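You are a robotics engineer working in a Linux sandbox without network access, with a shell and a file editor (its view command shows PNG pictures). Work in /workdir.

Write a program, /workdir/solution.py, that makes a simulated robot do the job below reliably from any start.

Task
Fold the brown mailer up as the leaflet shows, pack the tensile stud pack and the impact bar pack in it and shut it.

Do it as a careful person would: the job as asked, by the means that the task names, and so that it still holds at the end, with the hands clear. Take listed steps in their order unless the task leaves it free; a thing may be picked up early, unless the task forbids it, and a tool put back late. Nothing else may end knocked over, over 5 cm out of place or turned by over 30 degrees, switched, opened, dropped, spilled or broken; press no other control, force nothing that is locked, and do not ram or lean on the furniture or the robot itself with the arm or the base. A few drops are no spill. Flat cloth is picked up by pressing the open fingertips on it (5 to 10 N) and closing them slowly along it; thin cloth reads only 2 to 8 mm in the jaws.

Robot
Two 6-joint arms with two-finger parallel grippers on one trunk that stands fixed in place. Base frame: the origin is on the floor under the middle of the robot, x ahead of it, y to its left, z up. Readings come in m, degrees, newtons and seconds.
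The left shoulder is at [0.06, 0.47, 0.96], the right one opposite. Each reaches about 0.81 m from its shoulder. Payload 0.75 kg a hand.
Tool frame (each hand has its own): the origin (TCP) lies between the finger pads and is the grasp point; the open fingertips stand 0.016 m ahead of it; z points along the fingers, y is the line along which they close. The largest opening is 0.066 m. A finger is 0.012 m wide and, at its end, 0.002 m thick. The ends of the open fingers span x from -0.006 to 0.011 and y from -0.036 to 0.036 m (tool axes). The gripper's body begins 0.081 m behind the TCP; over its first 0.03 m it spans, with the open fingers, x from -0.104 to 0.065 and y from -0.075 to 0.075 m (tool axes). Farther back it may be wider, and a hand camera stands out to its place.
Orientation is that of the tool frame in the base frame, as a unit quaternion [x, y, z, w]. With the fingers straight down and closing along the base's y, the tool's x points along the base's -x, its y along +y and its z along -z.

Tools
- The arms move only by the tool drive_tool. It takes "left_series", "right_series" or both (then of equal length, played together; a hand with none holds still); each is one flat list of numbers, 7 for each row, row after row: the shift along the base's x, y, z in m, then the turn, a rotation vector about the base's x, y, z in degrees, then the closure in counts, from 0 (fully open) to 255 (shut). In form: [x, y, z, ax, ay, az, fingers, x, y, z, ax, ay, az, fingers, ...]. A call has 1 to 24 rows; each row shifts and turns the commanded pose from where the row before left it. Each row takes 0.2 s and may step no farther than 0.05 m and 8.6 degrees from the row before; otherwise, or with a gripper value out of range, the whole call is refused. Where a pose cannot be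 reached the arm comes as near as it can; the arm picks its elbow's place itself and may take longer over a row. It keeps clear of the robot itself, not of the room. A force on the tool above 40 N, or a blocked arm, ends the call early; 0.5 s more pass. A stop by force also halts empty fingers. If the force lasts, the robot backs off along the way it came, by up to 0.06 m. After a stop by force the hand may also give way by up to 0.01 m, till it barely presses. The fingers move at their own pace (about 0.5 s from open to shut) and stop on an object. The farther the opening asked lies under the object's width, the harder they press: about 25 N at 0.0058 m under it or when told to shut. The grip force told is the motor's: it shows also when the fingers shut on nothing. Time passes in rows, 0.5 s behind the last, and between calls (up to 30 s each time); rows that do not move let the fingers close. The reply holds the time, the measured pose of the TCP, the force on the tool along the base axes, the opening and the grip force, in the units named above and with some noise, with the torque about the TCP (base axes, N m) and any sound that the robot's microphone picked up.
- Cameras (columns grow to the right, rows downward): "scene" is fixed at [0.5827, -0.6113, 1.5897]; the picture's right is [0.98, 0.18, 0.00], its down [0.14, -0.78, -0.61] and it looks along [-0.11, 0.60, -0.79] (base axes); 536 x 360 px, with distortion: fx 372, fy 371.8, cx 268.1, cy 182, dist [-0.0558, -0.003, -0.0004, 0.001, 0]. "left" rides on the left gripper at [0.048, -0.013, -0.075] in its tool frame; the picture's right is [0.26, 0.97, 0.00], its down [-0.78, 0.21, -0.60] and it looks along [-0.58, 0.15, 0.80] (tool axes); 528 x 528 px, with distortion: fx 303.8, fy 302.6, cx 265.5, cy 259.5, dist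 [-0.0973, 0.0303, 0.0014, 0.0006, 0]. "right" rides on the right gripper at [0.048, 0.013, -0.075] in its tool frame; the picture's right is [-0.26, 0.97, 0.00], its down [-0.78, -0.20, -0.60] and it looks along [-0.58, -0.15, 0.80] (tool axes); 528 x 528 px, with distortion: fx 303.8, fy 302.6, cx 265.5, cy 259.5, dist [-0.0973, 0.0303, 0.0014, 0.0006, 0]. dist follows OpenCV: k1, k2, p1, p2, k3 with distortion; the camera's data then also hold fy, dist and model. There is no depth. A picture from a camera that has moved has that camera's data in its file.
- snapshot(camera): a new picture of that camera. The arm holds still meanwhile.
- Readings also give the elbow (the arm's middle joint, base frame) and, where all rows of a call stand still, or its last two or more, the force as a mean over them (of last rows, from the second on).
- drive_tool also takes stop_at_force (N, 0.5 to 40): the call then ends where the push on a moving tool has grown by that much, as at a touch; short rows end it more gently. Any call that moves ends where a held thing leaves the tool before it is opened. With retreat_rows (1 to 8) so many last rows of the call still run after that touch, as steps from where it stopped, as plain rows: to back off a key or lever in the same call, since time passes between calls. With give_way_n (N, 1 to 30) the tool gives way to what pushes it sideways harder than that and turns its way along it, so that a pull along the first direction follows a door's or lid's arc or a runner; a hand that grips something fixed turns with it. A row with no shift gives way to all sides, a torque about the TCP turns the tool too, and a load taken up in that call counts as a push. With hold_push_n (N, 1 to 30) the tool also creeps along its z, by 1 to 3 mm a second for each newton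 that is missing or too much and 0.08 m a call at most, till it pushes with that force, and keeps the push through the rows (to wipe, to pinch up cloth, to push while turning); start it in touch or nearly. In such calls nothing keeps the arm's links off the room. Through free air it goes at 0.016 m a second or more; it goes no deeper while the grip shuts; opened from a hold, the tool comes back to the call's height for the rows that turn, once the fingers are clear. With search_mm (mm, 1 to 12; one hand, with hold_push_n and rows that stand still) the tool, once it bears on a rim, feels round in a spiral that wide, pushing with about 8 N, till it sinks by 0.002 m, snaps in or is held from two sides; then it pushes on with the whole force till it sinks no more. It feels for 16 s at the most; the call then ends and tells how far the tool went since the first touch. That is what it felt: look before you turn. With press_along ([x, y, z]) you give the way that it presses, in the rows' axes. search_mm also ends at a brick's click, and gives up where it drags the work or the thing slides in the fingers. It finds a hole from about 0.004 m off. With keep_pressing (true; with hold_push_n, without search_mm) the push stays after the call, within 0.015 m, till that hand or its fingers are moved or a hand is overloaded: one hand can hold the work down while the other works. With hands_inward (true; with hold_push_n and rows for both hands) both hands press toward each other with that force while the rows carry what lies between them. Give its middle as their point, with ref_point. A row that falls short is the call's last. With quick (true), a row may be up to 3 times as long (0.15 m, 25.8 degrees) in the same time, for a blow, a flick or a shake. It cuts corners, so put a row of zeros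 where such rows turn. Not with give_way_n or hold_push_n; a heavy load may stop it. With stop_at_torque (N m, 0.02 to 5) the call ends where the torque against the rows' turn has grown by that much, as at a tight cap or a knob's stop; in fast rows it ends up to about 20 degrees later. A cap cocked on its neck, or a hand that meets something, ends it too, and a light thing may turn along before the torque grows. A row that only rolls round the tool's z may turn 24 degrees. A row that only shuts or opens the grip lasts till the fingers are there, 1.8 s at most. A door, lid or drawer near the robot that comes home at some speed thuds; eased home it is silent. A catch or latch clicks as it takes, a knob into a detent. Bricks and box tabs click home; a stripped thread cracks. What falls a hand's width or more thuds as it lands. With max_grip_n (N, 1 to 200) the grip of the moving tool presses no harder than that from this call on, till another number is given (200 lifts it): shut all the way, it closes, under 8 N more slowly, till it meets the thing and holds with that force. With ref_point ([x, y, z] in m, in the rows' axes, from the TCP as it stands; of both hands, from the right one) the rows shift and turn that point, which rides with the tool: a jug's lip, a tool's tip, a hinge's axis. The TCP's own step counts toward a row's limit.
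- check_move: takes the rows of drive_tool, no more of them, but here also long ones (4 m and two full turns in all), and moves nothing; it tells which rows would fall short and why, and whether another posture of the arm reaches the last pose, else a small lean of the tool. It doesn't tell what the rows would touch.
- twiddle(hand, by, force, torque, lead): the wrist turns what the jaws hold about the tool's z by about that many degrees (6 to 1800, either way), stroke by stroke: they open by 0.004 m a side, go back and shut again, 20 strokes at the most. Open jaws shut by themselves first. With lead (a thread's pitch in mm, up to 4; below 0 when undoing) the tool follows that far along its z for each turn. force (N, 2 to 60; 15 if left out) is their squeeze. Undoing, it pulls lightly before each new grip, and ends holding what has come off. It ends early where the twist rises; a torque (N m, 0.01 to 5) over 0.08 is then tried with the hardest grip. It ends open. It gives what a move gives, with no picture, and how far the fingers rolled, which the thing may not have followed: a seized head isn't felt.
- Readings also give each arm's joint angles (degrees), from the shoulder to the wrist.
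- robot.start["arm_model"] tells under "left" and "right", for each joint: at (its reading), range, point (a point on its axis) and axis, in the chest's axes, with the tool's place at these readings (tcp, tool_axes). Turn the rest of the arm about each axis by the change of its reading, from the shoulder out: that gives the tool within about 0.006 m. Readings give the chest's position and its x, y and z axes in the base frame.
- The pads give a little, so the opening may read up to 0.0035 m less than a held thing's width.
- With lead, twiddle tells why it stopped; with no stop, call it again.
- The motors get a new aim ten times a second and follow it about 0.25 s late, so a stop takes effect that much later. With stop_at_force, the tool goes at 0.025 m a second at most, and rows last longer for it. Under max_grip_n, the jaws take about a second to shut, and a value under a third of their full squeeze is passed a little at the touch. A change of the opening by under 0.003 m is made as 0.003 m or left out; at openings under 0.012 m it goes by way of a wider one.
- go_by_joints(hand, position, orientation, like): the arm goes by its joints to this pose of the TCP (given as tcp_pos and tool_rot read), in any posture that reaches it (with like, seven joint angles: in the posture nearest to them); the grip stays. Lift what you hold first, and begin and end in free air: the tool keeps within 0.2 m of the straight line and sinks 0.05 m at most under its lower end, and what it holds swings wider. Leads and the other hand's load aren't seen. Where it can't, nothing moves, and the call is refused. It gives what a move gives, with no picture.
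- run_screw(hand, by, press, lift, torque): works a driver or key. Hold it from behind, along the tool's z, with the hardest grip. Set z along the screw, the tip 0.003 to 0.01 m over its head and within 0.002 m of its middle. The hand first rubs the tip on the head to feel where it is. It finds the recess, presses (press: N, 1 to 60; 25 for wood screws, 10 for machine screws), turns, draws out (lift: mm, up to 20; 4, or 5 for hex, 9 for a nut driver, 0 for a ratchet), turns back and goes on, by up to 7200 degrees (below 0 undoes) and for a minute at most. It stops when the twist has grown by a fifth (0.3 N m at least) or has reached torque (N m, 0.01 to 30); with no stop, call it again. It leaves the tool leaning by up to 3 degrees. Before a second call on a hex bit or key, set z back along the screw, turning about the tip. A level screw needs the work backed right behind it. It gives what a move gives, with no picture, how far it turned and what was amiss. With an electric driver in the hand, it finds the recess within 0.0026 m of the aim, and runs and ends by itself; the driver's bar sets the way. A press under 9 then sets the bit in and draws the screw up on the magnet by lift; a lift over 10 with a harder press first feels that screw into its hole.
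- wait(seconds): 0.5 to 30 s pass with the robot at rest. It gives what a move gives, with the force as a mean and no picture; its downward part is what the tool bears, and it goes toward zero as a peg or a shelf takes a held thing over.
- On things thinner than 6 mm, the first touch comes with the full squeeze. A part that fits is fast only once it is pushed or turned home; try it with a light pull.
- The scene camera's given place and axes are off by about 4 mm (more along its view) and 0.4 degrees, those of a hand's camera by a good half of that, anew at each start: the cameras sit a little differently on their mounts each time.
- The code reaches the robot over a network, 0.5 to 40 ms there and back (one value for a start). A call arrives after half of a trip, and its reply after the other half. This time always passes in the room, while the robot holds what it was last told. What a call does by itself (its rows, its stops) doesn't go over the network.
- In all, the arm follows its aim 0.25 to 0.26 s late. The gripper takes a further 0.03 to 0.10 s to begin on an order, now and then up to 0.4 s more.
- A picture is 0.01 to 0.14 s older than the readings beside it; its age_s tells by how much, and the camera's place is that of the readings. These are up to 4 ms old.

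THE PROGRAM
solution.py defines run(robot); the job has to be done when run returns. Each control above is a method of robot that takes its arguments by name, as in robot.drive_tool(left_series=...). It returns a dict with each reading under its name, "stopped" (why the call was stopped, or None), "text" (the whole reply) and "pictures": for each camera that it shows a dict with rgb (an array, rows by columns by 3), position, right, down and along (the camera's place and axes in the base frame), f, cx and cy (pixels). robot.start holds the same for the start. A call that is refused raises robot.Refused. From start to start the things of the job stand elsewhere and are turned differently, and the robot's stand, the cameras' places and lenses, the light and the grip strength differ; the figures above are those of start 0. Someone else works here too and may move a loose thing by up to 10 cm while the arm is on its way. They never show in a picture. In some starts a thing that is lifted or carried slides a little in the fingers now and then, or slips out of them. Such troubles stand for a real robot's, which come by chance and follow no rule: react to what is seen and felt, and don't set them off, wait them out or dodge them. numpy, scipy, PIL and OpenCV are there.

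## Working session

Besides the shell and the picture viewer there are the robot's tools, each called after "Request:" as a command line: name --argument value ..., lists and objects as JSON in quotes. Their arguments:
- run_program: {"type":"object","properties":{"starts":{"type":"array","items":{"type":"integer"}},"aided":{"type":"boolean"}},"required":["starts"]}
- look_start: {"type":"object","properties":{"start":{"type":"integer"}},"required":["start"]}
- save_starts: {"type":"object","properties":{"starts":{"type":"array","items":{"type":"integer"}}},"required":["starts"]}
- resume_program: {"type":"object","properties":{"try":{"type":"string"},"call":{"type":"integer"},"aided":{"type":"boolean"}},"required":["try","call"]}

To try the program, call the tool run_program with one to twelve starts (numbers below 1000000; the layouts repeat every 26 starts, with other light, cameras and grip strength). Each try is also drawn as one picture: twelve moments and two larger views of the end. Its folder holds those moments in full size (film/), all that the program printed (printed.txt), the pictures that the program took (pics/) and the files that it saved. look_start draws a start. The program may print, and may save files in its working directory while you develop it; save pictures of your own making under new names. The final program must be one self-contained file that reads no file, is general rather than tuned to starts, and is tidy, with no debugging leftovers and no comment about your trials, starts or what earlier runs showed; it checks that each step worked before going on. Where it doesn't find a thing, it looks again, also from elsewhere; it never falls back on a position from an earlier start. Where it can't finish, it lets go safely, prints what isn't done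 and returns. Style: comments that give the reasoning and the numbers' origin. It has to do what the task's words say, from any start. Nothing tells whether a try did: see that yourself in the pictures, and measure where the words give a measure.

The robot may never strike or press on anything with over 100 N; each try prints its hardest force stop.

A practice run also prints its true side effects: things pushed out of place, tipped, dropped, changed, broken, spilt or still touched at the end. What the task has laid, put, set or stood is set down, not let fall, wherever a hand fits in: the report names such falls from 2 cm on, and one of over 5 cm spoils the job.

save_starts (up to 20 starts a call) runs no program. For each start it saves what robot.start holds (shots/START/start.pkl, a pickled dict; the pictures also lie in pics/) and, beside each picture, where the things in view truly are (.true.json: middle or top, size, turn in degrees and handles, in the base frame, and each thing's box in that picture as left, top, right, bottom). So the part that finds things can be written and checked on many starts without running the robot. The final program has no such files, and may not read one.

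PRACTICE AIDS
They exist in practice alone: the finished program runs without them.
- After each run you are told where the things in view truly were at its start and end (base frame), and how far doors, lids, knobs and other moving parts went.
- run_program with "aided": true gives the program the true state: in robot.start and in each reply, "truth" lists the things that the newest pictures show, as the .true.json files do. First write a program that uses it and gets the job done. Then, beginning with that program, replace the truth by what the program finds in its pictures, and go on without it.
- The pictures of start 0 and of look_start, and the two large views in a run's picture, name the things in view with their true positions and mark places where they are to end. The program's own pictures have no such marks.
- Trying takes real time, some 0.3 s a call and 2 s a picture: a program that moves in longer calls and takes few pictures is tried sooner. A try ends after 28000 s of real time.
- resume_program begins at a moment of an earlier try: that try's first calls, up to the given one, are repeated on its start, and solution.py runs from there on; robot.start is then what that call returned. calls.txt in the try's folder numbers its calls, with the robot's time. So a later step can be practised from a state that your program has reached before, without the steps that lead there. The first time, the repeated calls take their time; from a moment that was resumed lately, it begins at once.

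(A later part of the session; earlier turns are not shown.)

```bash
cd /workdir; cat src/i_closing.py src/g_placing.py
```

```text
# ----------------------------------------------------------------------------------------------------------------------
# Leaflet, steps 6 and 7: the wings and the tuck flap go in, and the lid is shut
# ----------------------------------------------------------------------------------------------------------------------

def wing_way(cell, side, lid):
    """A hand takes a wing, sets the lid upright by it, bends it in and leads it down inside the side wall."""
    wing = cell.angles[side.wing]
    grasps = [((side.sign * (87 + out), LID_Y + up), (-side.sign * sin(g), -cos(g)),
               ((g - 12) / 15) ** 2 + ((out - 32) / 5) ** 2)
              for out, up in ((28, 83), (33, 81), (38, 79)) for g in range(0, 50, 5)]
    angles = ((lid, wing), ((lid - 2) / 2, wing), (-2, wing), (-2, 15), (-2, 30), (-1, 45), (0, 60), (0, 75), (2, 93),
              (14, 93), (26, 92), (38, 91), (48, 91))
    states = [({'lid': a, **dict.fromkeys(WINGS, b)}, None) for a, b in angles]
    away = (0, ZERO), (28, ZERO), (32, side.out * 35 + EZ * 10), (32, side.out * 45 + EZ * 60)
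    return pinch_way(cell, side.wing, grasps, states, away)


def lid_way(cell, x, height, angles, force=3):
    """Shut fingers push the lid through these angles, `height` from its crease."""
    def at(angle, gap=0, **options):
        point, normal = outer_face(cell.angles_with({'lid': angle}), 'lid', x, LID_Y + height, gap)
        return Waypoint(point, normal=normal, angles={'lid': angle}, force=normal * force * (gap == 0),
                        cost=(1 - ANY_TURN[:, :, 2] @ normal) * 6, **options)

    return [at(angles[0], 12, back=50), at(angles[0], 12)] + [at(angle, touch=('lid', 'tuck')) for angle in angles]


def set_lid(hand, route, first, springs_to):
    """Pushes the lid down along the route from its station `first` on, lets the crease set, and backs off."""
    hand.follow(route[first:], 40, hold=2)
    hand.cell.wait(25)
    hand.cell.angles['lid'] = springs_to
    hand.follow(route[-2:0:-1], loaded=False)
    hand.leave()


def fold_wings(cell):
    """The wings spring back, so both go in together, and one is still held while the lid is pushed down on them."""
    def let_go(hand, side):
        hand.release()
        clear = hand.aim - hand.R[:, 2] * 30
        hand.move(*[hand.pose_at(clear + side.out * out + EZ * up) for out, up in ((0, 0), (35, 10), (45, 70))],
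                  speed=60, free=True)

    look(cell)
    left, right = Hand(cell, 'left'), Hand(cell, 'right')
    routes = {'left': left.plan(wing_way(cell, LEFT, cell.angles['lid']), rigid=True, avoid=()),
              'right': right.plan(wing_way(cell, RIGHT, -2), rigid=True, avoid=())}
    close_in(left, routes['left'], 'right')
    left.follow(routes['left'][3:6], 40)
    cell.angles['lid'] = -2
    right.arrive(routes['right'][:3])
    right.pinch()
    cell.move({hand: [Goal(station.pose) for station in route[6:16]] for hand, route in routes.items()}, 40, 25)
    cell.angles.update(dict.fromkeys(WINGS, 90), lid=46)
    cell.wait(10)
    let_go(left, LEFT)
    route = left.plan(lid_way(cell, -10, 75, (47, 54, 61, 68)))
    left.arrive(route[:2])
    left.follow(route[2:3], 25, hold=2)
    let_go(right, RIGHT)
    set_lid(left, route, 3, 52)
    look(cell, {'lid': (-10, 75), 'tuck': (-14, 14), **dict.fromkeys(WINGS, (0, 96, 4))})


def lower_lid(cell):
    hand = Hand(cell, 'left')
    route = hand.plan(lid_way(cell, -10, 75, np.linspace(cell.angles['lid'], 72, 4)))
    hand.arrive(route[:2])
    glance(cell, 'right')
    set_lid(hand, route, 2, 50)
    look(cell, dict(lid=(20, 75), tuck=(-14, 14)))


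def backstop_way():
    """Shut fingers stand behind the back wall; it is their flank that touches its upper edge."""
    turns, height = turns_within(46), 40
    corners, edges = turns @ TIP_CORNERS.T, turns @ FINGER_EDGES.T
    rise = WALL_HEIGHT - height - corners[:, 2]
    ahead = (corners[:, 1] + np.minimum(0, edges[:, 1] * rise / np.maximum(edges[:, 2], .2))).min(1)
    points = vec(-5, BASE_Y + SKIN, height) - np.outer(ahead, EY)
    return [Waypoint(points + offset, turns, cost=((ahead + 10) / 5) ** 2, touch=touch)
            for offset, touch in (((0, 14, 60), ()), ((0, 12, 0), ()), ((0, -2.5, 0), ('back', 'lid')))]


def crease_tuck_way(cell):
    """The right hand takes the tuck flap from the side and bends it square. A low lid is raised for that."""
    lid, tuck = cell.angles['lid'], cell.angles['tuck']
    raised, after = (lid, lid) if lid < 56 else (36, 50)
    grasps = [((67, TUCK_Y + out), (-cos(g), -sin(g)), ((out - 27) / 5) ** 2 + (g / 20) ** 2)
              for out in (23, 27, 31) for g in range(-15, 36, 5)]
    angles = [*np.linspace((lid, tuck), (raised, 92), 7), ((raised + min(lid, 50)) / 2, 74), (after, 56)]
    away = (0, ZERO), (28, ZERO), (45, EZ * 10), (45, vec(0, -10, 60))
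    return pinch_way(cell, 'tuck', grasps, [(dict(lid=a, tuck=b), None) for a, b in angles], away, opening=22)


def corner_way(cell):
    """Open jaws lie across the lid's front crease: one finger bends the tuck flap in while the other lowers the lid.
    The flap passes inside the front wall only if it is bent beyond 103 degrees when the lid is at about 63."""
    lid, tuck, opening = cell.angles['lid'], cell.angles['tuck'], 42
    choices = [(lean, flip) for lean in range(0, 41, 5) for flip in (1, -1)]

    def at(lid_now, tuck_now, lid_gap, tuck_gap=0, back=0):
        angles = dict(lid=lid_now, tuck=tuck_now)
        on_tuck, bending = outer_face(cell.angles_with(angles), 'tuck', 0, TUCK_Y + 28, tuck_gap)
        on_lid, lowering = outer_face(cell.angles_with(angles), 'lid', 0, TUCK_Y, lid_gap)
        drop, rearward = (on_tuck - on_lid) @ lowering, np.cross(EX, lowering)
        across = (np.sqrt(opening ** 2 - drop ** 2) * rearward * np.sign(rearward[1]) - drop * lowering) / opening
        along = np.cross(EX, across)
        along *= np.sign(along @ lowering)
        turns = [frame(along * cos(lean) - EX * sin(lean), across * flip) for lean, flip in choices]
        tips = [(9.5 * (R[:, 0] @ along > 0) if lean else TIP[0], -flip * opening / 2, TIP[2])
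                for R, (lean, flip) in zip(turns, choices)]
        force = (bending * np.interp(tuck_now - tuck, (0, 45), (0, 4))
                 + lowering * np.interp(lid_now - lid, (3, 15), (0, 3)))
        return Waypoint(on_tuck, turns, opening, tips, cost=[(lean / 25) ** 2 for lean, _ in choices], angles=angles,
                        ignore=('lid', 'tuck'), back=back, force=force)

    way = [at(lid, tuck, 10, 8, 50), at(lid, tuck, 10, 8), at(lid, tuck + 10, 8), at(lid + 1, (tuck + 104) / 2 + 5, 6),
           at(lid + 2, 104, 4), at(lid + 2, 118, 2)]
    return way + [at(max(a, lid + 3), b, 0) for a, b in ((58, 119), (62, 119), (66, 117), (70, 112), (73, 108), (74, 105))]


def tuck_in(cell):
    """The left hand keeps the mailer from sliding away while the right one bends the flap and leads it in."""
    left, right = Hand(cell, 'left'), Hand(cell, 'right')
    ahead, creasing = copy.copy(cell), []
    if cell.angles['tuck'] < 35 or cell.angles['lid'] >= 56:
        creasing = right.plan(crease_tuck_way(cell), rigid=True, avoid=())
        ahead.angles = cell.angles_with(creasing[-1].angles)
    later = Hand(ahead, 'right').plan(corner_way(ahead), rigid=True, avoid=())
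    stop = left.plan(backstop_way(), rigid=True, avoid=right.room_for(creasing + later))
    left.arrive(stop[:2])
    glance(cell, 'right')
    left.follow(stop[2:], 20, hold=1)
    cell.holder = 'left', 0
    if creasing:
        right.arrive(creasing[:3])
        right.pinch()
        right.follow(creasing[4:10])
        cell.wait(10)
        right.follow(creasing[10:12])
        right.release()
        cell.angles = ahead.angles
        right.follow(creasing[13:], 60, free=True)
        left.follow(stop[1:2], free=True)
        look(cell, dict(lid=(30, 70), tuck=(0, 80)), ['right'])
        left.follow(stop[2:], 20, hold=1)
    route = right.plan(corner_way(cell), rigid=True)
    right.arrive(route[:2])
    box, seat, load = cell.box, left.point[1], ZERO
    for station in route[2:]:
        cell.box = box
        cell.box = box @ shift(EY * max(left.point[1] - seat, 0))  # the mailer slides as far as the backstop gives
        load = right.trace([station], 10, 30, load)
    cell.wait(10)
    # The lower finger lets the flap spring against the inside of the front wall, and goes down outside that wall
    # while the upper one takes the lid on: from there the flap can't get out again.
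    clear = right.aim + (0, -18, 1)
    right.move(Goal(right.pose_at(clear), -EZ * 3), Goal(right.pose_at(clear + (0, -2, -18)), -EZ * 4), speed=25, hold=1)
    cell.wait(15)
    cell.angles.update(lid=80, tuck=95)
    right.leave()
    left.leave()
    look(cell, dict(lid=(40, 94), tuck=(20, 116, 3)))


def press_lid_home(cell):
    hand = Hand(cell, 'left')
    route = hand.plan(lid_way(cell, 0, 95, np.linspace(cell.angles['lid'], 91, 3), 4))
    hand.arrive(route[:2])
    glance(cell, 'right')
    hand.follow(route[2:], 25, hold=2)
    hand.to(hand.point, -EZ * 8, hold=3)
    cell.wait(25)
    cell.angles.update(lid=91, tuck=89)
    cell.lid_pressed = True
    hand.leave()
    look(cell, dict(lid=(60, 96, 1)))


# ----------------------------------------------------------------------------------------------------------------------
# Where the mailer lies. The arms reach round it only in some places, so it is moved between the stages of the job.
# ----------------------------------------------------------------------------------------------------------------------

STAGES = ('loosen', 'back', 'front', 'sides', 'close')
# The ranges (lowest, highest, tolerance) of x, y and yaw in which the planner finds room for a stage's moves.
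WORKPLACES = dict(on_the_way=((260, 395, 10), (10, 200, 10), (-180, 180, 1)),
                  back=((240, 385, 10), (10, 235, 10), (-66, -8, 3)),
                  front=((335, 390, 8), (10, 210, 12), (-66, -46, 3)),
                  sides=((345, 385, 10), (25, 120, 10), (-94, -85, 2)),
                  close=((365, 385, 12), (35, 62, 10), (-88, -80, 3)))
PLACE_LOW, PLACE_STEP, PLACE_COUNT = vec(235, 5, -98), vec(10, 10, 4), (18, 24, 23)  # the places that are weighed


def laid(places, *points):
    """Points (x, y) of the box frame, with the mailer at each of these places (rows of x, y, yaw)."""
    x, y = vec(*points)[:, :2].T
    c, s = cos(places[:, 2:]), sin(places[:, 2:])
    return np.stack([places[:, :1] + c * x - s * y, places[:, 1:2] + s * x + c * y, 0 * c * x + BENCH_HEIGHT + 8], -1)


def footprint(angles):
    T = panel_poses(angles)
    points = np.vstack([apply(T[name], fill_points(panel.outline, 18, 999)) for name, panel in PANELS.items()])
    return points[points[:, 2] < 25]


def low_things_gap(cell, places, *points):
    return np.min([box_gap(laid(places, *points), T, half + EZ * 20).min(1) for T, half in cell.low_things()], 0)


def plate_gap(places, ear):
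    """By how much an ear misses the trunk's plate while its wall is folded."""
    points = np.vstack([card_points(IDENTITY, {PANELS[ear].parent: angle}, [ear]) for angle in range(30, 150, 6)])
    hull = cv2.convexHull(np.float32(points[points[:, 2] > 27, :2]))[:, 0]  # lower points pass under the plate
    return laid(places, *hull)[..., 0].min(1) - PLATE_EDGE


def place_cost(cell, places, stage):
    """How badly each of these places suits a stage."""
    def on_mat(*points):
        return apply(inverse(cell.mat), laid(places, *points))[..., :2]

    def beyond(value, tolerance, low=-np.inf, high=np.inf):
        return (outside(value, low, high) / tolerance) ** 2

    if stage == 'loosen':
        # Some spot of the front edge should overhang the mat and be clear of the trunk.
        spots = [(x, -FRONT_END) for x in FRONT_PRY_XS]
        x, y, _ = np.moveaxis(laid(places, *spots), -1, 0)
        cost = np.minimum(beyond(on_mat(*spots)[..., 1], 3, high=-221), 7) + beyond(x - .3 * np.maximum(y, 0), 5, 205)
        return cost.min(1) + np.minimum(place_cost(cell, places, 'back'), 8)
    cost = sum(beyond(value, tolerance, low, high) for value, (low, high, tolerance) in zip(places.T, WORKPLACES[stage]))
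    # The base has to rest on the bench, and on the mat where it is held down.
    cost = (cost + beyond(on_mat((BASE_X, -BASE_Y), (-BASE_X, -BASE_Y))[..., 1].min(1), 15, BENCH_EDGE - 30)
            + beyond(on_mat((60, 0), (-60, 0))[..., 1].min(1), 10, BENCH_EDGE + 20)
            + beyond(abs(on_mat((0, 0))[:, 0]).max(1), 25, high=160))
    if stage == 'back':  # the hand works at the wing's edge, between the leaflet and its own shoulder
        edge = wing_edge().point
        return (cost + beyond(on_mat(edge)[:, 0, 1], 5, high=118) + beyond(plate_gap(places, LEFT.back_ear), 10, -8)
                + beyond(norm(laid(places, edge)[:, 0, :2] - SHOULDER['left'][:2], axis=1), 10, 240))
    # The lid leans back towards the leaflet.
    cost = cost + beyond(on_mat((-137, 140), (137, 140))[..., 1].max(1), 10, high=215 if stage == 'front' else 170)
    if stage == 'front':
        cost = (cost + beyond(places @ (1, 1, 3), 15, 0, 344) + beyond(plate_gap(places, LEFT.front_ear), 2, 8)
                + beyond(low_things_gap(cell, places, (80, -135)), 8, 25))
    if stage == 'sides':  # an edge right at the mat's rim is hard to pry
        at_rim = abs(abs(on_mat((SIDE_END, 0), (-SIDE_END, 0))).max(2) - 193) < 11
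        cost = cost + 1.5 * at_rim.sum(1) + beyond(low_things_gap(cell, places, (235, 0)), 10, 30)
    return cost


def choose_place(cell, stages, shunned):
    """The way to where the mailer should lie for the first of these stages, and for the later ones if that costs
    little: no pose if it can stay, else one or two. `shunned` holds (pose, cost) of places found wanting."""
    here, outline = place_of(cell.box), footprint(cell.angles)
    places = PLACE_LOW + PLACE_STEP * np.indices(PLACE_COUNT).reshape(3, -1).T
    gaps = np.concatenate([low_things_gap(cell, some, *outline) for some in np.array_split(places, 20)])
    gap_here = low_things_gap(cell, here[None], *outline)[0]

    def apart(a, b):
        return norm((a - b) * (1, 1, 2.5), axis=-1)

    def cost_of(rows):
        return (place_cost(cell, rows, stages[0]) + sum(np.minimum(place_cost(cell, rows, s), 3) * .6 for s in stages[1:])
                + sum(c * np.exp(-(apart(rows, place_of(T)) / 30) ** 2) for T, c in shunned))

    def passes(a, b):
        """Whether the straight way keeps off the board and the packs."""
        way = np.moveaxis((a + (b - a) * np.linspace(.1, 1, 10)[:, None, None] - PLACE_LOW) / PLACE_STEP, -1, 0)
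        least = ndimage.map_coordinates(gaps.reshape(PLACE_COUNT), way, order=1, mode='nearest').min(0)
        return least >= min(gap_here - 1.5, 10)

    cost = cost_of(places) + (outside(gaps, 20) / 8) ** 2 + BLOCKED * (gaps < 5) + 2 + apart(places, here) / 150
    staying = cost_of(here[None])[0] + (outside(gap_here, 12) / 8) ** 2 * (cell.angles['back'] > 60)
    stopovers = places[passes(here, places) & (place_cost(cell, places, 'on_the_way') < 2)]
    for i in np.argsort(cost)[:300]:
        if cost[i] >= staying:
            break
        if passes(here, places[i][None])[0]:
            return [cell.lying_at(*places[i])]
        via = stopovers[passes(stopovers, places[i])]
        if len(via):
            return [cell.lying_at(*via[(apart(via, here) + apart(via, places[i])).argmin()]), cell.lying_at(*places[i])]
    return []


def rehearse(cell, stage, box):
    """The planner's cost for a stage's tightest move, with the mailer at this pose and the arms parked."""
    ahead = copy.copy(cell)
    ahead.box, ahead.arms = box, {hand: copy.copy(arm) for hand, arm in cell.arms.items()}
    for hand, arm in ahead.arms.items():
        arm.q_goal = arm.chain.posture(PARK[hand]) - arm.offset
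    if stage == 'loosen':
        return plan_front_pry(ahead).cost
    if stage == 'front':
        return plan_front_sweep(ahead).cost * .8  # the sum of two hands' costs
    ways = []
    if stage == 'back':
        ways = [('left', heave_way(6, 0)), ('left', back_way(38, 0))]
    if stage == 'sides':
        ways = [(side.hand, ear_way(ahead, side, name)) for side in SIDES for name in open_ears(ahead, side)]
    return max((plan_turning(ahead, hand, way, avoid=()).cost for hand, way in ways), default=0)


def slide_blank(cell, target):
    """Both hands press on the flat blank and slide it: card on the mat has a friction of 0.35, fingers on card more."""
    start, press, hands = cell.box, 13, [Hand(cell, name) for name in HANDS]
    steps = int(norm(apply(target - start, (EX * 128, -EX * 128)), axis=1).max() / 25) + 1
    boxes = [between(start, target, share) for share in np.linspace(0, 1, steps + 1)]
    routes, avoid = [], ()
    for hand, side in zip(hands, SIDES):
        spots = [(side.sign * x, y, abs(x - 128) / 30 + abs(y) / 40) for x in (30, 70, 128, 185) for y in (-30, 0, 30)]
        way = [hold_way(spots, force=press, box=box)[k]
               for box, k in ((start, 0), (start, 2), (boxes[steps // 2], 2), (target, 2), (target, 0))]
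        routes.append(hand.plan(way, rigid=True, avoid=avoid))
        avoid = hand.room_for(routes[-1][:2])
    spots, seats, drags = [route[1].point for route in routes], [], np.zeros((2, 3))
    for hand, route, spot in zip(hands, routes, spots):
        hand.arrive(route[:1])
        if not seats:
            glance(cell, hand.other.name)
        touch_down(hand, spot, press)
        seats.append(inverse(start) @ hand.pose_at((*spot[:2], hand.point[2])))
    for before, after in zip(boxes, boxes[1:]):
        goals = {}
        for hand, spot, seat, drag in zip(hands, spots, seats, drags):
            way = apply(after - before, spot) @ start[:3, :3]
            force = .35 * press * way / max(norm(way), 4) + drag - EZ * press
            goals[hand.name] = [Goal(between(before, after, .15) @ seat, force), Goal(after @ seat, force)]
        cell.move(goals, speed=40)
        drags = np.clip(drags + [.5 * (hand.force - hand.arm.push @ start[:3, :3]) * LEVEL for hand in hands], -2, 2)
    for arm in cell.arms.values():
        arm.q_goal = arm.q
    cell.move({hand: [Goal(arm.goal, -EZ * press), Goal(arm.goal, ZERO), Goal(arm.goal @ shift(-EZ * 15)),
                      Goal(arm.goal @ shift(-EZ * 70))] for hand, arm in cell.arms.items()}, speed=80, free=True)
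    cell.box = target
    look(cell, slack=30)


def tow_way(cell, target):
    """The mailer is taken by its front wall once that stands, else by its lid, and moved just clear of the mat."""
    states = [({}, shift(EZ * rise) @ between(cell.box, target, share))
              for share, rise in ((0, 0), (0, 2.5), (.33, 2.5), (.67, 2.5), (1, 2.5), (1, 0))]
    away = [(back, ZERO) for back in (0, 35, 70)]
    if cell.angles['front'] > 65:
        grasps = [((x, -99), (sin(g), cos(g)), (g / 30) ** 2 + abs(x) / 60)
                  for x in (-55, -28, 28, 55) for g in range(-50, 51, 10)]
        return pinch_way(cell, 'front', grasps, states, away)
    grasps = [((sign * 60, 226), (-sign * sin(g), -cos(g)), (g / 40) ** 2) for sign in (-1, 1) for g in range(-20, 81, 10)]
    return pinch_way(cell, 'lid', grasps, states, away, (100, 60), touch=('tuck',) + WINGS)


def tow_mailer(cell, target):
    """Moves the mailer with either hand, all the way or as far as one grasp allows."""
    options = []
    for share in (1, .66, .4):
        for name in HANDS:
            goal = between(cell.box, target, share)
            route = plan_rigid(cell, name, tow_way(cell, goal), avoid=())
            options.append((route.cost + 40 * (1 - share), Hand(cell, name), route, goal))
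        if min(option[0] for option in options) < 25:
            break
    cost, hand, route, goal = min(options, key=lambda option: option[0])
    need(cost < 1.5 * BLOCKED, 'there is no room to take hold of the mailer')
    hand.other.park()
    close_in(hand, route, hand.name)
    hand.follow(route[3:9], 70, turn=20, free=True, hold=1)
    cell.box = goal
    hand.release()
    hand.follow(route[10:], 80, free=True)
    look(cell, slack=20)


def close_in(hand, route, watcher):
    """Takes hold of a panel along the first stations of a pinch_way."""
    hand.arrive(route[:2])
    glance(hand.cell, watcher)
    hand.follow(route[2:3], 80, free=True)
    hand.settle()
    hand.pinch()


def position(cell, stage):
    if stage == 'close' and cell.angles['lid'] > 25:  # the lid already covers the wall to take hold of
        return
    shunned, moves = [], 0
    while moves < 5:
        way = choose_place(cell, STAGES[STAGES.index(stage):], shunned)
        target = way[-1] if way else cell.box
        if len(shunned) < 7 and not any(np.allclose(target, T) for T, _ in shunned):
            cost = rehearse(cell, stage, target)
            if cost > 70:
                shunned.append((target, min(cost - 50, 200) / 6))
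                continue
        if not way:
            return
        (tow_mailer if cell.angles['back'] > 60 else slide_blank)(cell, way[0])
        moves += 1
```

```bash
cd /workdir; cat src/d_vision.py; cat dev/probe.py; cat dev/resume.py
```

```text
# ----------------------------------------------------------------------------------------------------------------------
# Seeing. Every thing is found by laying the edges of its model onto the edges in the pictures.
# ----------------------------------------------------------------------------------------------------------------------

class Camera:
    """A camera's place and lens and, after a snapshot, its picture."""

    def __init__(self, picture):
        axes = np.column_stack([picture['right'], picture['down'], picture['along']])
        self.pose = pose(nearest_rotation(axes), np.array(picture['position']) * 1000)
        self.size = np.array(picture['rgb'].shape[1::-1])
        self.focal, self.centre = vec(picture['f'], picture.get('fy', picture['f'])), vec(picture['cx'], picture['cy'])
        self.distortion = picture.get('dist', np.zeros(5))
        self.hand = self.q = self.image = self.clear_pixels = None
        self.blockers = np.zeros((0, 4))  # balls of the arms that may stand in the view

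    @property
    def eye(self):
        return self.pose[:3, 3]

    def project(self, points):
        P = apply(inverse(self.pose), points)
        x, y = np.moveaxis(P[..., :2] / np.maximum(P[..., 2:], 1e-3), -1, 0)
        k1, k2, p1, p2, k3 = self.distortion
        r = np.minimum(x * x + y * y, 2.5)  # far outside the picture the polynomial would fold back
        radial = 1 + k1 * r + k2 * r * r + k3 * r ** 3
        return np.stack([x * radial + 2 * p1 * x * y + p2 * (r + 2 * x * x),
                         y * radial + 2 * p2 * x * y + p1 * (r + 2 * y * y)], -1) * self.focal + self.centre

    def colours(self, pixels):
        pixels = np.float32(pixels)
        return cv2.remap(self.image, pixels[..., 0], pixels[..., 1], cv2.INTER_LINEAR, borderMode=cv2.BORDER_REPLICATE)

    def covers(self, points):
        """Which points lie in the picture, and neither behind the hand's own fingers nor under the trunk's plate."""
        pixels = self.project(points)
        seen = ((pixels > 4) & (pixels < self.size - 5)).all(-1) & ((points - self.eye) @ self.pose[:3, 2] > 20)
        if self.clear_pixels is not None:
            pixels = np.clip(pixels, 0, self.size - 1).astype(int)
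            seen &= self.clear_pixels[pixels[..., 1], pixels[..., 0]] > 0
        return seen & (points[..., 0] > PLATE_EDGE - 15)

    def blocked(self, points):
        rays, balls = points - self.eye, self.blockers[:, :3] - self.eye
        length = norm(rays, axis=1)[:, None]
        along = rays @ balls.T / length
        return ((along > 0) & (along < length) & ((balls ** 2).sum(1) - along ** 2 < self.blockers[:, 3] ** 2)).any(1)


def pixels_beside_fingers(camera, tool, opening):
    """A mask of what a hand camera's own fingers leave free, with 7 pixels to spare."""
    sections = ((17, (-1, 10.5), 3), (-12, (-13, 16), 14), (-48, (-28, 24), 28), (-75, (-28, 24), 28))  # z, x, thickness
    corners = vec(*[(x, y + opening / 2, z) for z, xs, thickness in sections for x in xs for y in (-1, thickness)])
    body = np.linspace(corners[:, None], corners[None], 9).reshape(-1, 3)
    mask = np.ones(camera.size[::-1], np.uint8)
    for sign in (1, -1):
        points = apply(tool, body * (1, sign, 1))
        local = apply(inverse(camera.pose), points)
        ahead = local[:, 2] > .5 * np.hypot(local[:, 0], local[:, 1])
        cv2.fillConvexPoly(mask, cv2.convexHull(np.int32(camera.project(points[ahead]))), 0)
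    return cv2.erode(mask, np.ones((15, 15), np.uint8))


def border(outline, step, hole=False):
    """Points along a polygon's sides, each followed by its outward normal."""
    sign = np.sign(cv2.contourArea(np.float32(outline), True)) * (-1 if hole else 1)
    rows = []
    for a, b in zip(outline, np.roll(outline, -1, 0)):
        along, count = unit(b - a) * sign, max(1, round(norm(b - a) / step))
        rows += [(*(a + (b - a) * (i + .5) / count), 0, along[1], -along[0], 0) for i in range(count)]
    return np.array(rows)


def hue(colours, tint):
    """How much of a tint (a mix of red, green and blue that is 0 for grey) colours have, whatever the light."""
    return colours @ tint / (colours.mean(-1) + 8)


class Model:
    """A thing with a pose and visible edges. Its hue is higher by about `contrast` than that of what lies round it."""
    creases = ()

    def __init__(self, T, tint, contrast):
        self.pose, self.tint, self.contrast = T, np.float32(tint), contrast
        self.angles = {}
        self.edges_seen = self.edges_met = 0  # of the silhouette, in the last fit
        self.covariance = None

    def likeness(self, inside, beyond):
        return (hue(inside, self.tint) - hue(beyond, self.tint)) / self.contrast


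class Plate(Model):
    """A flat rectangle at some height over its pose."""

    def __init__(self, T, size, tint, contrast, height=0.):
        super().__init__(T, tint, contrast)
        rim = border(rectangle(size), max(2.5, size[1] / 20))
        self.points, self.normals = rim[:, :3] + EZ * height, rim[:, 3:]

    def edges(self, camera, crease=None):
        normals = self.normals @ self.pose[:3, :3].T
        count = len(normals)
        return (apply(self.pose, self.points), normals, np.cross(normals, self.pose[:3, 2]), np.ones(count, bool),
                np.zeros((count, 0, 3)))


class Label(Plate):
    """A pack's white label: much brighter than the coloured top round it, which lacks the tint."""

    def __init__(self, T, size, tint):
        super().__init__(T, size, tint, .3, height=8.5)

    def likeness(self, inside, beyond):
        brighter = np.log((inside.min(-1) + 8) / (beyond.min(-1) + 8)) / .5
        return np.minimum(brighter, -hue(beyond, self.tint) / self.contrast)


def blank_edges():
    """Points on the rims of all panels and slots, their outward normals, and the number of their panel."""
    rims = [(border(panel.outline, 5), i) for i, panel in enumerate(PANELS.values())]
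    rims += [(border(slot, 5, hole=True), 0) for slot in SLOTS]
    rows = np.vstack([np.c_[rim, np.full(len(rim), i)] for rim, i in rims])
    rows = rows[~((abs(rows[:, 0]) > 221) & (abs(abs(rows[:, 1]) - 32.5) < 15))]  # the tabs break the edge there
    return rows[:, :3], rows[:, 3:6], rows[:, 6].astype(int)


def blank_map():
    """The number of the panel at each square mm of the blank, with the origin at (350, 350)."""
    sheet = np.full((700, 700), -1, np.int32)
    for i, outline in [*enumerate(panel.outline for panel in PANELS.values()), *((-1, slot) for slot in SLOTS)]:
        cv2.fillPoly(sheet, [np.int32(np.round(outline + 350))], i)
    return sheet


def creases_under(name):
    return [] if name == 'base' else [name] + creases_under(PANELS[name].parent)


class Mailer(Model):
    """The brown card, with its creases."""
    creases = CREASES
    EDGES, MAP = blank_edges(), blank_map()
    CARRIED = np.array([[crease in creases_under(name) for crease in CREASES] for name in PANELS])

    def __init__(self, T, angles=None):
        super().__init__(T, (1, -.5, -.5), .16)
        self.angles = dict(angles or dict.fromkeys(CREASES, 0.))
        self.unknown = []  # creases whose panels are left out for now

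    def first_hits(self, T, eye, rays):
        """The nearest panel along each ray, and the multiple of the ray at which it is met."""
        origins = np.einsum('pji,pj->pi', T[:, :3, :3], eye - T[:, :3, 3])
        d = rays @ T[:, :3, :3]
        t = -origins[:, 2:] / np.where(abs(d[..., 2]) < 1e-9, 1e-9, d[..., 2])
        spots = np.clip(origins[:, None, :2] + t[..., None] * d[..., :2] + 350.5, 0, 699).astype(int)
        t = np.where((t > 0) & (self.MAP[spots[..., 1], spots[..., 0]] == np.arange(len(T))[:, None]), t, np.inf)
        return t.argmin(0), t.min(0)

    def edges(self, camera, crease=None):
        """The visible edges, of all panels or of those that one crease carries.

        Returns their points, their outward directions square to the line of sight, their tangents, whether they are on
        the silhouette, and their motion for a degree of each crease.
        """
        T = np.array(list(panel_poses(self.angles, self.pose).values()))
        if crease:
            wanted = self.CARRIED[:, CREASES.index(crease)]
        else:
            wanted = ~self.CARRIED[:, [CREASES.index(name) for name in self.unknown]].any(1)
        points, normals, panel = (column[wanted[self.EDGES[2]]] for column in self.EDGES)
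        R = T[panel, :3, :3]
        points, normals = np.einsum('nij,nj->ni', R, points) + T[panel, :3, 3], np.einsum('nij,nj->ni', R, normals)
        up, rays = R[:, :, 2], points - camera.eye
        far = norm(rays, axis=1)
        out = np.cross(np.cross(normals, up), rays)
        out *= (np.sign((out * normals).sum(1)) / (norm(out, axis=1) + 1e-9))[:, None]
        # An edge shows if a ray just inside it meets its own panel, and one just outside meets nothing, or card that
        # lies no nearer and is not simply the same surface going on.
        aside = out * np.maximum(3, 2.5 * far / camera.focal[0])[:, None]
        inner, inner_depth = self.first_hits(T, camera.eye, rays - aside)
        outer, outer_depth = self.first_hits(T, camera.eye, rays + aside)
        silhouette, behind = np.isinf(outer_depth), (outer_depth - 1) * far
        flush = (abs((T[outer, :3, 2] * up).sum(1)) > .94) & (behind < 12)
        shows = (inner == panel) & np.isfinite(inner_depth) & (silhouette | ((behind > -6) & ~flush))
        points = (points + up * np.sign((out * up).sum(1))[:, None] * SKIN)[shows]
        axes = np.einsum('hij,hj->hi', T[1:, :3, :3], [PANELS[name].axis for name in CREASES])
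        anchors = np.array([apply(t, PANELS[name].crease) for t, name in zip(T[1:], CREASES)])
        motion = np.cross(axes, points[:, None] - anchors) * np.radians(1. * self.CARRIED[panel[shows]])[..., None]
        return points, out[shows], np.cross(out[shows], points - camera.eye), silhouette[shows], motion


# Edge points in a picture: pixel, outward direction, on the silhouette?, and pixels outward per unit of each parameter.
Sights = namedtuple('Sights', 'pixels normals silhouette jacobian')


def sights(model, camera, crease=None):
    edges = model.edges(camera, crease)
    seen = camera.covers(edges[0]) & ~camera.blocked(edges[0])
    if not seen.any():
        return None
    points, out, tangents, silhouette, motion = (column[seen] for column in edges)
    pixels = camera.project(points)
    G = np.stack([camera.project(points + axis) - pixels for axis in np.eye(3)], 1)
    along = np.einsum('ni,nij->nj', tangents, G)
    normals = along[:, ::-1] * (1, -1) / (norm(along, axis=1)[:, None] + 1e-9)
    normals *= np.sign(np.einsum('ni,nij,nj->n', out, G, normals))[:, None]
    gain = np.einsum('nij,nj->ni', G, normals)
    turning = np.radians(np.cross(points - model.pose[:3, 3], gain))
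    return Sights(pixels, normals, silhouette, np.c_[gain, turning, np.einsum('nhi,ni->nh', motion, gain)])


def profiles(model, camera, seen, span):
    """Looks across each edge in half pixels, `span` pixels either way.

    Returns the offsets, how much each place is like the edge (0 to 1), and how steep the picture is there. The
    silhouette is told by its hue; card in front of card only by its shading.
    """
    offsets = np.arange(-span - 2.5, span + 2.51, .5)
    colours = camera.colours(seen.pixels[:, None] + offsets[:, None] * seen.normals[:, None])
    light, tint = colours.mean(2) + 8, colours @ model.tint
    hues, silhouette = tint / light, seen.silhouette[:, None]
    shaded = abs(np.log(light[:, 1:-9] / light[:, 9:-1])) / .2 * (np.minimum(hues[:, :-10], hues[:, 10:]) > .08)
    like = np.where(silhouette, (hues[:, :-10] - hues[:, 10:]) / model.contrast, shaded)
    steep = np.where(silhouette, tint[:, 4:-6] - tint[:, 6:-4], abs(light[:, 4:-6] - light[:, 6:-4]))
    return offsets[5:-5], np.clip(like, 0, 1), steep / np.maximum(light[:, :-10], light[:, 10:])


def match_edges(model, camera, span):
    """For each edge point in view: its jacobian, whether it is on the silhouette, was found, and how far out."""
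    seen = sights(model, camera)
    if seen is None:
        return None
    offsets, like, steep = profiles(model, camera, seen, span)
    strength = steep * (like > .5)
    best, each = (strength * (1 - .5 * (offsets / span) ** 2)).argmax(1), np.arange(len(steep))
    peak = np.clip(best, 1, len(offsets) - 2)
    a, b, c = (steep[each, peak + k] for k in (-1, 0, 1))
    fraction = np.clip((a - c) / (2 * (a - 2 * b + c) - 1e-9), -1, 1)  # the top of a parabola through them
    return seen.jacobian, seen.silhouette, strength[each, best] > 0, offsets[peak] + .5 * fraction


def fit(model, cameras, spread, spans, creases=None):
    """Moves the model onto the edges in the pictures, and returns the share of its silhouette that is met.

    `spread` is the doubt about its three shifts and three turns, and `creases` that about each crease. Each round
    seeks the edges within the next of `spans` (pixels) and solves a least-squares problem that discounts outliers.
    """
    doubt = np.r_[spread, [(creases or {}).get(name, 1e-3) for name in model.creases]] + 1e-3
    moved = np.zeros(len(doubt))
    for span in spans:
        matches = list(filter(None, (match_edges(model, camera, span) for camera in cameras)))
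        if not matches:
            model.edges_seen = model.edges_met = 0
            return 0.
        J, silhouette, found, offset = map(np.concatenate, zip(*matches))
        trust = found * np.where(silhouette, 1, .4) / max(1, span / 4) ** 2 / 4
        step = np.zeros(len(doubt))
        for k in range(6):
            weighted = J.T * trust / (1 + ((offset - J @ step) / max(.6, span / (2 + k))) ** 2)
            information = weighted @ J + np.diag(doubt ** -2)
            step = np.linalg.solve(information, weighted @ offset - moved / doubt ** 2)
        moved += step
        model.pose = pose(rot(step[3:6]) @ model.pose[:3, :3], model.pose[:3, 3] + step[:3])
        model.angles.update({name: model.angles[name] + turn for name, turn in zip(model.creases, step[6:])})
        model.covariance = np.linalg.inv(information)
        model.edges_seen, model.edges_met = silhouette.sum(), (silhouette & found & (abs(offset - J @ step) < 1.5)).sum()
    return model.edges_met / max(model.edges_seen, 20)


def sliding(mm, degrees=3.):
    """The doubt about the pose of a thing that lies flat."""
    return mm, mm, 0, 0, 0, degrees


def support(mailer, cameras, crease, span=1.):
    """How well the pictures bear out the panels that a crease carries.

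    An edge that isn't there counts against them, and more so if there isn't even card where they should be. The scene
    camera counts less, since at its resolution any edge has others close by.
    """
    total = 0.
    for camera in cameras:
        seen = sights(mailer, camera, crease)
        if seen:
            _, like, steep = profiles(mailer, camera, seen, span)
            edge = np.minimum(like, np.clip(steep / np.where(seen.silhouette, .035, .04)[:, None], 0, 1)).max(1)
            bare = hue(camera.colours((seen.pixels - 3 * seen.normals)[None])[0], mailer.tint) < .05
            total += (edge - .4 - 1.2 * bare).sum() * (1 if camera.hand else .4)
    return total


def scan_crease(mailer, cameras, crease, low, high, step=2.):
    """Sets a crease to the angle that is borne out best, leaning slightly to the one expected."""
    expected = mailer.angles[crease]

    def score(angle):
        mailer.angles[crease] = angle
        return support(mailer, cameras, crease) - ((angle - expected) / 25) ** 2

    mailer.angles[crease] = max(np.arange(low, high + .1, step), key=score)


def silhouette_scores(model, camera, T, margin, samples):
    """How well the model's present silhouette fits the picture at each pose T, from -0.5 to 1."""
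    points, out, _, silhouette, _ = model.edges(camera)
    i = np.flatnonzero(silhouette)
    i = i[np.linspace(0, len(i) - 1, min(samples, len(i))).astype(int)]
    pairs = apply(inverse(model.pose), np.r_[points[i] - out[i] * margin, points[i] + out[i] * margin])
    scores = []
    for batch in np.array_split(T, len(T) // 1500 + 1):
        placed = pairs @ np.swapaxes(batch[:, :3, :3], 1, 2) + batch[:, None, :3, 3]
        inside, beyond = np.split(camera.colours(camera.project(placed)), 2, axis=1)
        seen = np.logical_and(*np.split(camera.covers(placed), 2, axis=1))
        scores.append((np.clip(model.likeness(inside, beyond), -.5, 1) * seen).mean(1))
    return np.concatenate(scores)


def search(model, camera, places, margin, samples=160):
    """Puts the model at the best of these places (rows of x, y, yaw), and returns its score there."""
    T = poses(spin(EZ, places[:, 2]), places * LEVEL + model.pose[:3, 3] * EZ)
    scores = silhouette_scores(model, camera, T, margin, samples)
    model.pose = T[scores.argmax()]
    return scores.max()


def place_of(T):
    return vec(*T[:2, 3], yaw_of(T))


def places_near(T, mm, mm_step, degrees, degree_step):
    return grid((-mm, mm + .1, mm_step), (-mm, mm + .1, mm_step), (-degrees, degrees + .1, degree_step)) + place_of(T)




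# ---- development probe (not part of the final program) ----
import sys as _sys, pickle as _pickle, traceback as _tb, time as _time
_S = dict(n=0, truth={}, t=0, log=open('log.txt', 'a'))
def _log(*a): print(*a, file=_S['log'], flush=True)
def _who():
    f = _sys._getframe(2); out = []
    while f and len(out) < 3:
        if f.f_code.co_name not in ('drive', 'move', 'to', 'follow', '_drive', '_call', 'call', 'attempt', 'repeat_until', '<lambda>', '_carry_out', 'carry_out', 'run', '<module>', '<genexpr>', '<listcomp>') and f.f_code.co_filename == _log.__code__.co_filename:
            out.append(f'{f.f_code.co_name}:{f.f_lineno}')
        f = f.f_back
    return '<'.join(out)
_call0 = Cell.call
def _call(self, control, **k):
    r = _call0(self, control, **k); _S['n'] += 1; _S['t'] = r.get('time', _S['t'])
    for t in r.get('truth', []): _S['truth'][t['name']] = t
    odd = [l for l in r['text'].split('\n') if l.startswith('heard') or 'out of reach' in l]
    if r.get('stopped') or odd: _log('  !!', _S['n'], r.get('stopped'), *[l[:200] for l in odd])
    if control == 'drive_tool':
        _log(_S['n'], _who(), *[f"{h[0]} {Hand(self, h).point.round(1)} e{(Hand(self, h).point - Hand(self, h).aim).round(1)} F{Hand(self, h).force.round(1)} w{self.arms[h].opening:.0f}" for h in HANDS if h + '_series' in k])
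    return r
Cell.call = _call
def _state(cell):
    out = f"box {place_of(cell.box).round(1)} " + ' '.join(f"{''.join(w[0] for w in n.split()) if ' ' in n else n}={a:.0f}" for n, a in cell.angles.items() if abs(a) > 3)
    m = _S['truth'].get('brown mailer')
    if m: out += f"\n      TRUE {(np.array(m['centre'][:2]) * 1000).round(1)} {m['yaw']} tilt {m['tilt']} " + ' '.join(f"{n[13:]}={t['now']:.0f}" for n, t in _S['truth'].items() if n.startswith('brown mailer') and 'now' in t and abs(t['now']) > 3)
    return out
_look0 = look
def look(cell, *a, **k): _look0(cell, *a, **k); _log('  look', _S['n'], _state(cell))
_see0 = see_pack
def see_pack(cell, pack):
    _see0(cell, pack); t = _S['truth'].get(pack.name)
    _log('  see', pack.name[:3], pack.centre.round(), round(yaw_of(pack.pose)), 'in box', apply(inverse(cell.box), pack.centre).round(), 'mat', apply(inverse(cell.mat), pack.centre).round(), 'board', place_of(cell.board).round(), t and ('TRUE', (np.array(t['centre']) * 1000).round(), t['yaw'], t['tilt']))
_hand0 = see_at_hand
def see_at_hand(cell, pack):
    T = pack.pose; ok = _hand0(cell, pack); _log('  at hand', ok, difference(T, pack.pose).round(1)); return ok
_choose0 = choose_move
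def choose_move(cell, pack):
    m = _choose0(cell, pack); _log('move', m.kind, m.pack.name[:3], round(m.cost), m.goal[:3, 3].round(), round(yaw_of(m.goal))); return m
_recover0 = recover
def recover(cell, creases):
    e = _sys.exc_info(); _log('FAILED', _S['n'], e[1], [f'{f.name}:{f.lineno}' for f in _tb.extract_tb(e[2])][1:]); _recover0(cell, creases)
_letgo0 = let_go
def let_go(cell):
    e = _sys.exc_info()
    if e[0] and not issubclass(e[0], Setback): _log('CRASH', _tb.format_exc())
    _letgo0(cell)
_carry_out0 = carry_out
def carry_out(cell, step):
    def action(c): _log('=====', step.task, 'call', _S['n'], 't', round(_S['t'])); step.action(c)
    try:
        with open(f"state_{_S['n']}.pkl", 'wb') as f: f.write(_pickle.dumps(_plain({k: v for k, v in vars(cell).items() if k != 'robot'})))
        _log('MARK', step.task, 'call', _S['n'], 't', round(_S['t']))
    except Exception as e: _log('no state', e)
    _carry_out0(cell, step._replace(action=action)); _log('DONE' if step.done() else 'SKIPPED', step.task)
def _plain(v):
    if isinstance(v, dict): return {k: _plain(x) for k, x in v.items()}
    if isinstance(v, list): return [_plain(x) for x in v]
    if isinstance(v, (Arm, Chain, Camera, Pack)): return {'__class__': type(v).__name__, **_plain(vars(v))}
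    return v
def _revive(v):
    if isinstance(v, list): return [_revive(x) for x in v]
    if not isinstance(v, dict): return v
    v = {k: _revive(x) for k, x in v.items()}
    if '__class__' not in v: return v
    c = globals()[v.pop('__class__')]; o = c.__new__(c); vars(o).update(v); return o
def run(robot):
    import glob, os
    t = robot.start['time']; found = []
    for f in glob.glob('/workdir/runs/*/log.txt'):
        for m in re.finditer(r'MARK (.*) call (\d+) t (\d+)', open(f).read()):
            s = f'{os.path.dirname(f)}/state_{m[2]}.pkl'
            if abs(int(m[3]) - t) < 3 and os.path.exists(s):
                try: v = _revive(_pickle.load(open(s, 'rb'))); found.append((sum(norm(v['arms'][h].reported[:3, 3] - np.array(robot.start[h + '_tcp_pos']) * 1000) for h in HANDS), len(found), s, m[1], v, int(m[2])))
                except Exception: pass
    d, _, s, task, v, n = min(found); _log('RESUME', s, task, d); cell = Cell.__new__(Cell); vars(cell).update(v); cell.robot = robot; _S['n'] = n
    steps = steps_of(cell); steps = steps[[x.task for x in steps].index(task):]
    for step in steps: carry_out(cell, step)
    restore_board(cell)
```

```bash
cd /workdir; sed -n 215,376p src/c_planner.py
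```

```text
def plan_rigid(cell, hand, waypoints, avoid=None, extra=()):
    """The one choice, the same index at every waypoint, that keeps best clear: for grasps and straight moves."""
    scenes = [(waypoint.origin(cell) @ waypoint.T, *waypoint.surroundings(cell, extra)) for waypoint in waypoints]
    own_cost = sum(waypoint.cost for waypoint in waypoints)
    # The cheap tests alone give a lower bound, so that the dear ones can stop early.
    bound = own_cost + sum(penalty(margins(cell, hand, T, avoid=(), **near)[0]) for T, near, _ in scenes)
    best, choice = np.inf, None
    for batch in np.array_split(np.argsort(bound), len(bound) // 400 + 1):
        if choice is not None and bound[batch[0]] >= min(best, 150):
            break
        found, q, _ = zip(*[margins(cell, hand, T[batch], avoid=avoid, **near, **card) for T, near, card in scenes])
        cost = own_cost[batch] + sum(map(penalty, found)) + 200 * (abs(np.diff(q, axis=0)).max(2) > 60).sum(0)
        if cost.min() < best:
            best, choice = cost.min(), batch[cost.argmin()]
    return Route(cell, waypoints, [choice] * len(waypoints), best)


# Ways round for a move through free air: their cost, how far they rise, and how far they draw in to the shoulder.
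DETOURS = ((0, 0, 0), (1, 60, 0), (2, 60, 80), (2.5, 130, 40), (3, 130, 140), (4, 200, 120), (4.5, 60, 200),
           (5, 260, 200))


def joint_path(cell, hand, target, opening, speed):
    """The joint angles of the plainest way to the target that keeps clear of everything."""
    arm = cell.arms[hand]
    chain, card = arm.chain, card_points(cell.box, cell.angles)
    first, last = arm.q_goal + arm.offset, chain.solve(target, chain.posture(target))[0]
    options = []
    for cost, rise, draw in DETOURS:
        aloft = [chain.posture(shift(EZ * rise + draw * unit((SHOULDER[hand] - T[:3, 3]) * LEVEL)) @ T)
                 for T in (arm.goal, target) if rise]
        path = [first]
        for q in (*aloft, last):
            # Joints near the shoulder count more, as they swing more of the arm.
            seconds = 1.3 * (abs(q - path[-1]) * (1.9, 1.9, 1.5, 1.2, 1.2, 1)).max() / speed
            path += list(np.linspace(path[-1], q, int(seconds / ROW_TIME) + 2)[1:])
        found = margins(cell, hand, np.array([chain.pose(q) for q in path[1:]]), opening, card)[0]
        found['body'] = np.minimum(found['body'], found.pop('finger'))
        options.append((penalty(found).max() + cost, path))
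        if min(option[0] for option in options) <= cost + .5:
            break
    return min(options, key=lambda option: option[0])[1]


class Hand:
    """The moves of one hand. Points and forces are in the box frame."""

    def __init__(self, cell, name):
        self.cell, self.name, self.arm = cell, name, cell.arms[name]

    @property
    def other(self):
        return Hand(self.cell, OTHER[self.name])

    @property
    def point(self):
        return apply(inverse(self.cell.box) @ self.arm.pose, self.arm.point)

    @property
    def aim(self):
        return apply(inverse(self.cell.box) @ self.arm.goal, self.arm.point)

    @property
    def R(self):
        return self.cell.box[:3, :3].T @ self.arm.goal[:3, :3]

    @property
    def force(self):
        return self.cell.box[:3, :3].T @ self.arm.force

    def pose_at(self, point, R=None):
        R = self.R if R is None else R
        return self.cell.box @ pose(R, point - R @ self.arm.point)

    def room_for(self, stations):
        return swept_balls(self.arm, [(station.pose, station.opening) for station in stations])

    def plan(self, waypoints, rigid=False, **options):
        route = (plan_rigid if rigid else plan_turning)(self.cell, self.name, waypoints, **options)
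        need(route.cost < BLOCKED + 10 * len(route), f'there is no room for the {self.name} hand')
        return route

    def move(self, *goals, **options):
        self.cell.move({self.name: [goal if isinstance(goal, Goal) else Goal(goal) for goal in goals]}, **options)

    def to(self, point, force=None, opening=None, speed=40, **options):
        self.move(Goal(self.pose_at(point), force, opening), speed=speed, **options)

    def follow(self, stations, speed=50, loaded=True, **options):
        self.arm.point = stations[-1].tip
        self.move(*[Goal(s.pose, s.force * loaded, s.opening) for s in stations], speed=speed, **options)

    def trace(self, stations, most, speed, load=ZERO):
        """Follows stations one by one, and learns from the joints' deflection what load their forces leave out."""
        for station in stations:
            force = station.force + load
            force = force * min(1, most / (norm(force) + 1e-9))
            self.arm.point = station.tip
            self.move(Goal(station.pose, force, station.opening), speed=speed, turn=25)
            load = force - station.force + .8 * (self.force - force)
        return load

    def travel(self, target, opening=None, speed=55.):
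        """Goes to a pose through free air, by the joints, at `speed` degrees a second."""
        arm = self.arm
        if arm.adrift:
            self.cell.anchor(self.name)
        opening = arm.goal_opening if opening is None else opening
        path = joint_path(self.cell, self.name, target, max(opening, arm.goal_opening), speed)
        arm.closure = closure_for(opening)
        rows = []
        # The last stretch slows down, so that the joints come to rest against their friction without overshooting.
        for q in path[1:-1] + [path[-2] + (path[-1] - path[-2]) * share for share in (.55, .85, 1)]:
            step = difference(arm.chain.pose(arm.q_goal), arm.chain.pose(q - arm.offset))
            count = int(max(norm(step[:3]) / 40, norm(step[3:]) / 7)) + 1
            rows += [arm.row_to_joints(row) for row in np.linspace(arm.q_goal, q - arm.offset, count + 1)[1:]]
        self.cell.drive({self.name: rows})
        arm.learn()

    def park(self):
        self.travel(PARK[self.name])

    def settle(self):
        arm = self.arm
        for _ in range(3):
            if arm.miss < 1.2:
                return
            self.cell.drive({self.name: [arm.row_to_joints(arm.q_goal)]})
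            arm.stroke = arm.stroke + .3 * (arm.stroke > 0)  # any joint that was corrected counts as having moved
            arm.learn()

    def arrive(self, stations):
        self.arm.point = stations[0].tip
        self.travel(stations[0].pose, stations[0].opening)
        if len(stations) > 1:
            self.follow(stations[1:], 80, free=True)
            self.settle()

    def leave(self, way=None):
        """Takes the push off and withdraws, along the fingers unless another way is given."""
        if self.cell.holder and self.cell.holder[0] == self.name:
            self.cell.holder = None
        way = -70 * self.R[:, 2] if way is None else vec(*way)
        self.move(Goal(self.pose_at(self.aim), ZERO), self.pose_at(self.aim + unit(way) * 15),
                  self.pose_at(self.aim + way), speed=80, free=True)

    def grip(self, opening, rows=3, **options):
        self.arm.closure = closure_for(opening)
        self.cell.drive({self.name: [self.arm.same_row()] * rows}, **options)

    def pinch(self, force=14):
        self.arm.pinching = True
        self.grip(0, 6, max_grip_n=force)
        for _ in range(3):  # the gripper is sometimes late
            if self.arm.squeeze < force * .4:
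                self.grip(0)

    def release(self, opening=14):
        self.grip(opening, max_grip_n=200)
        self.arm.pinching = False
```

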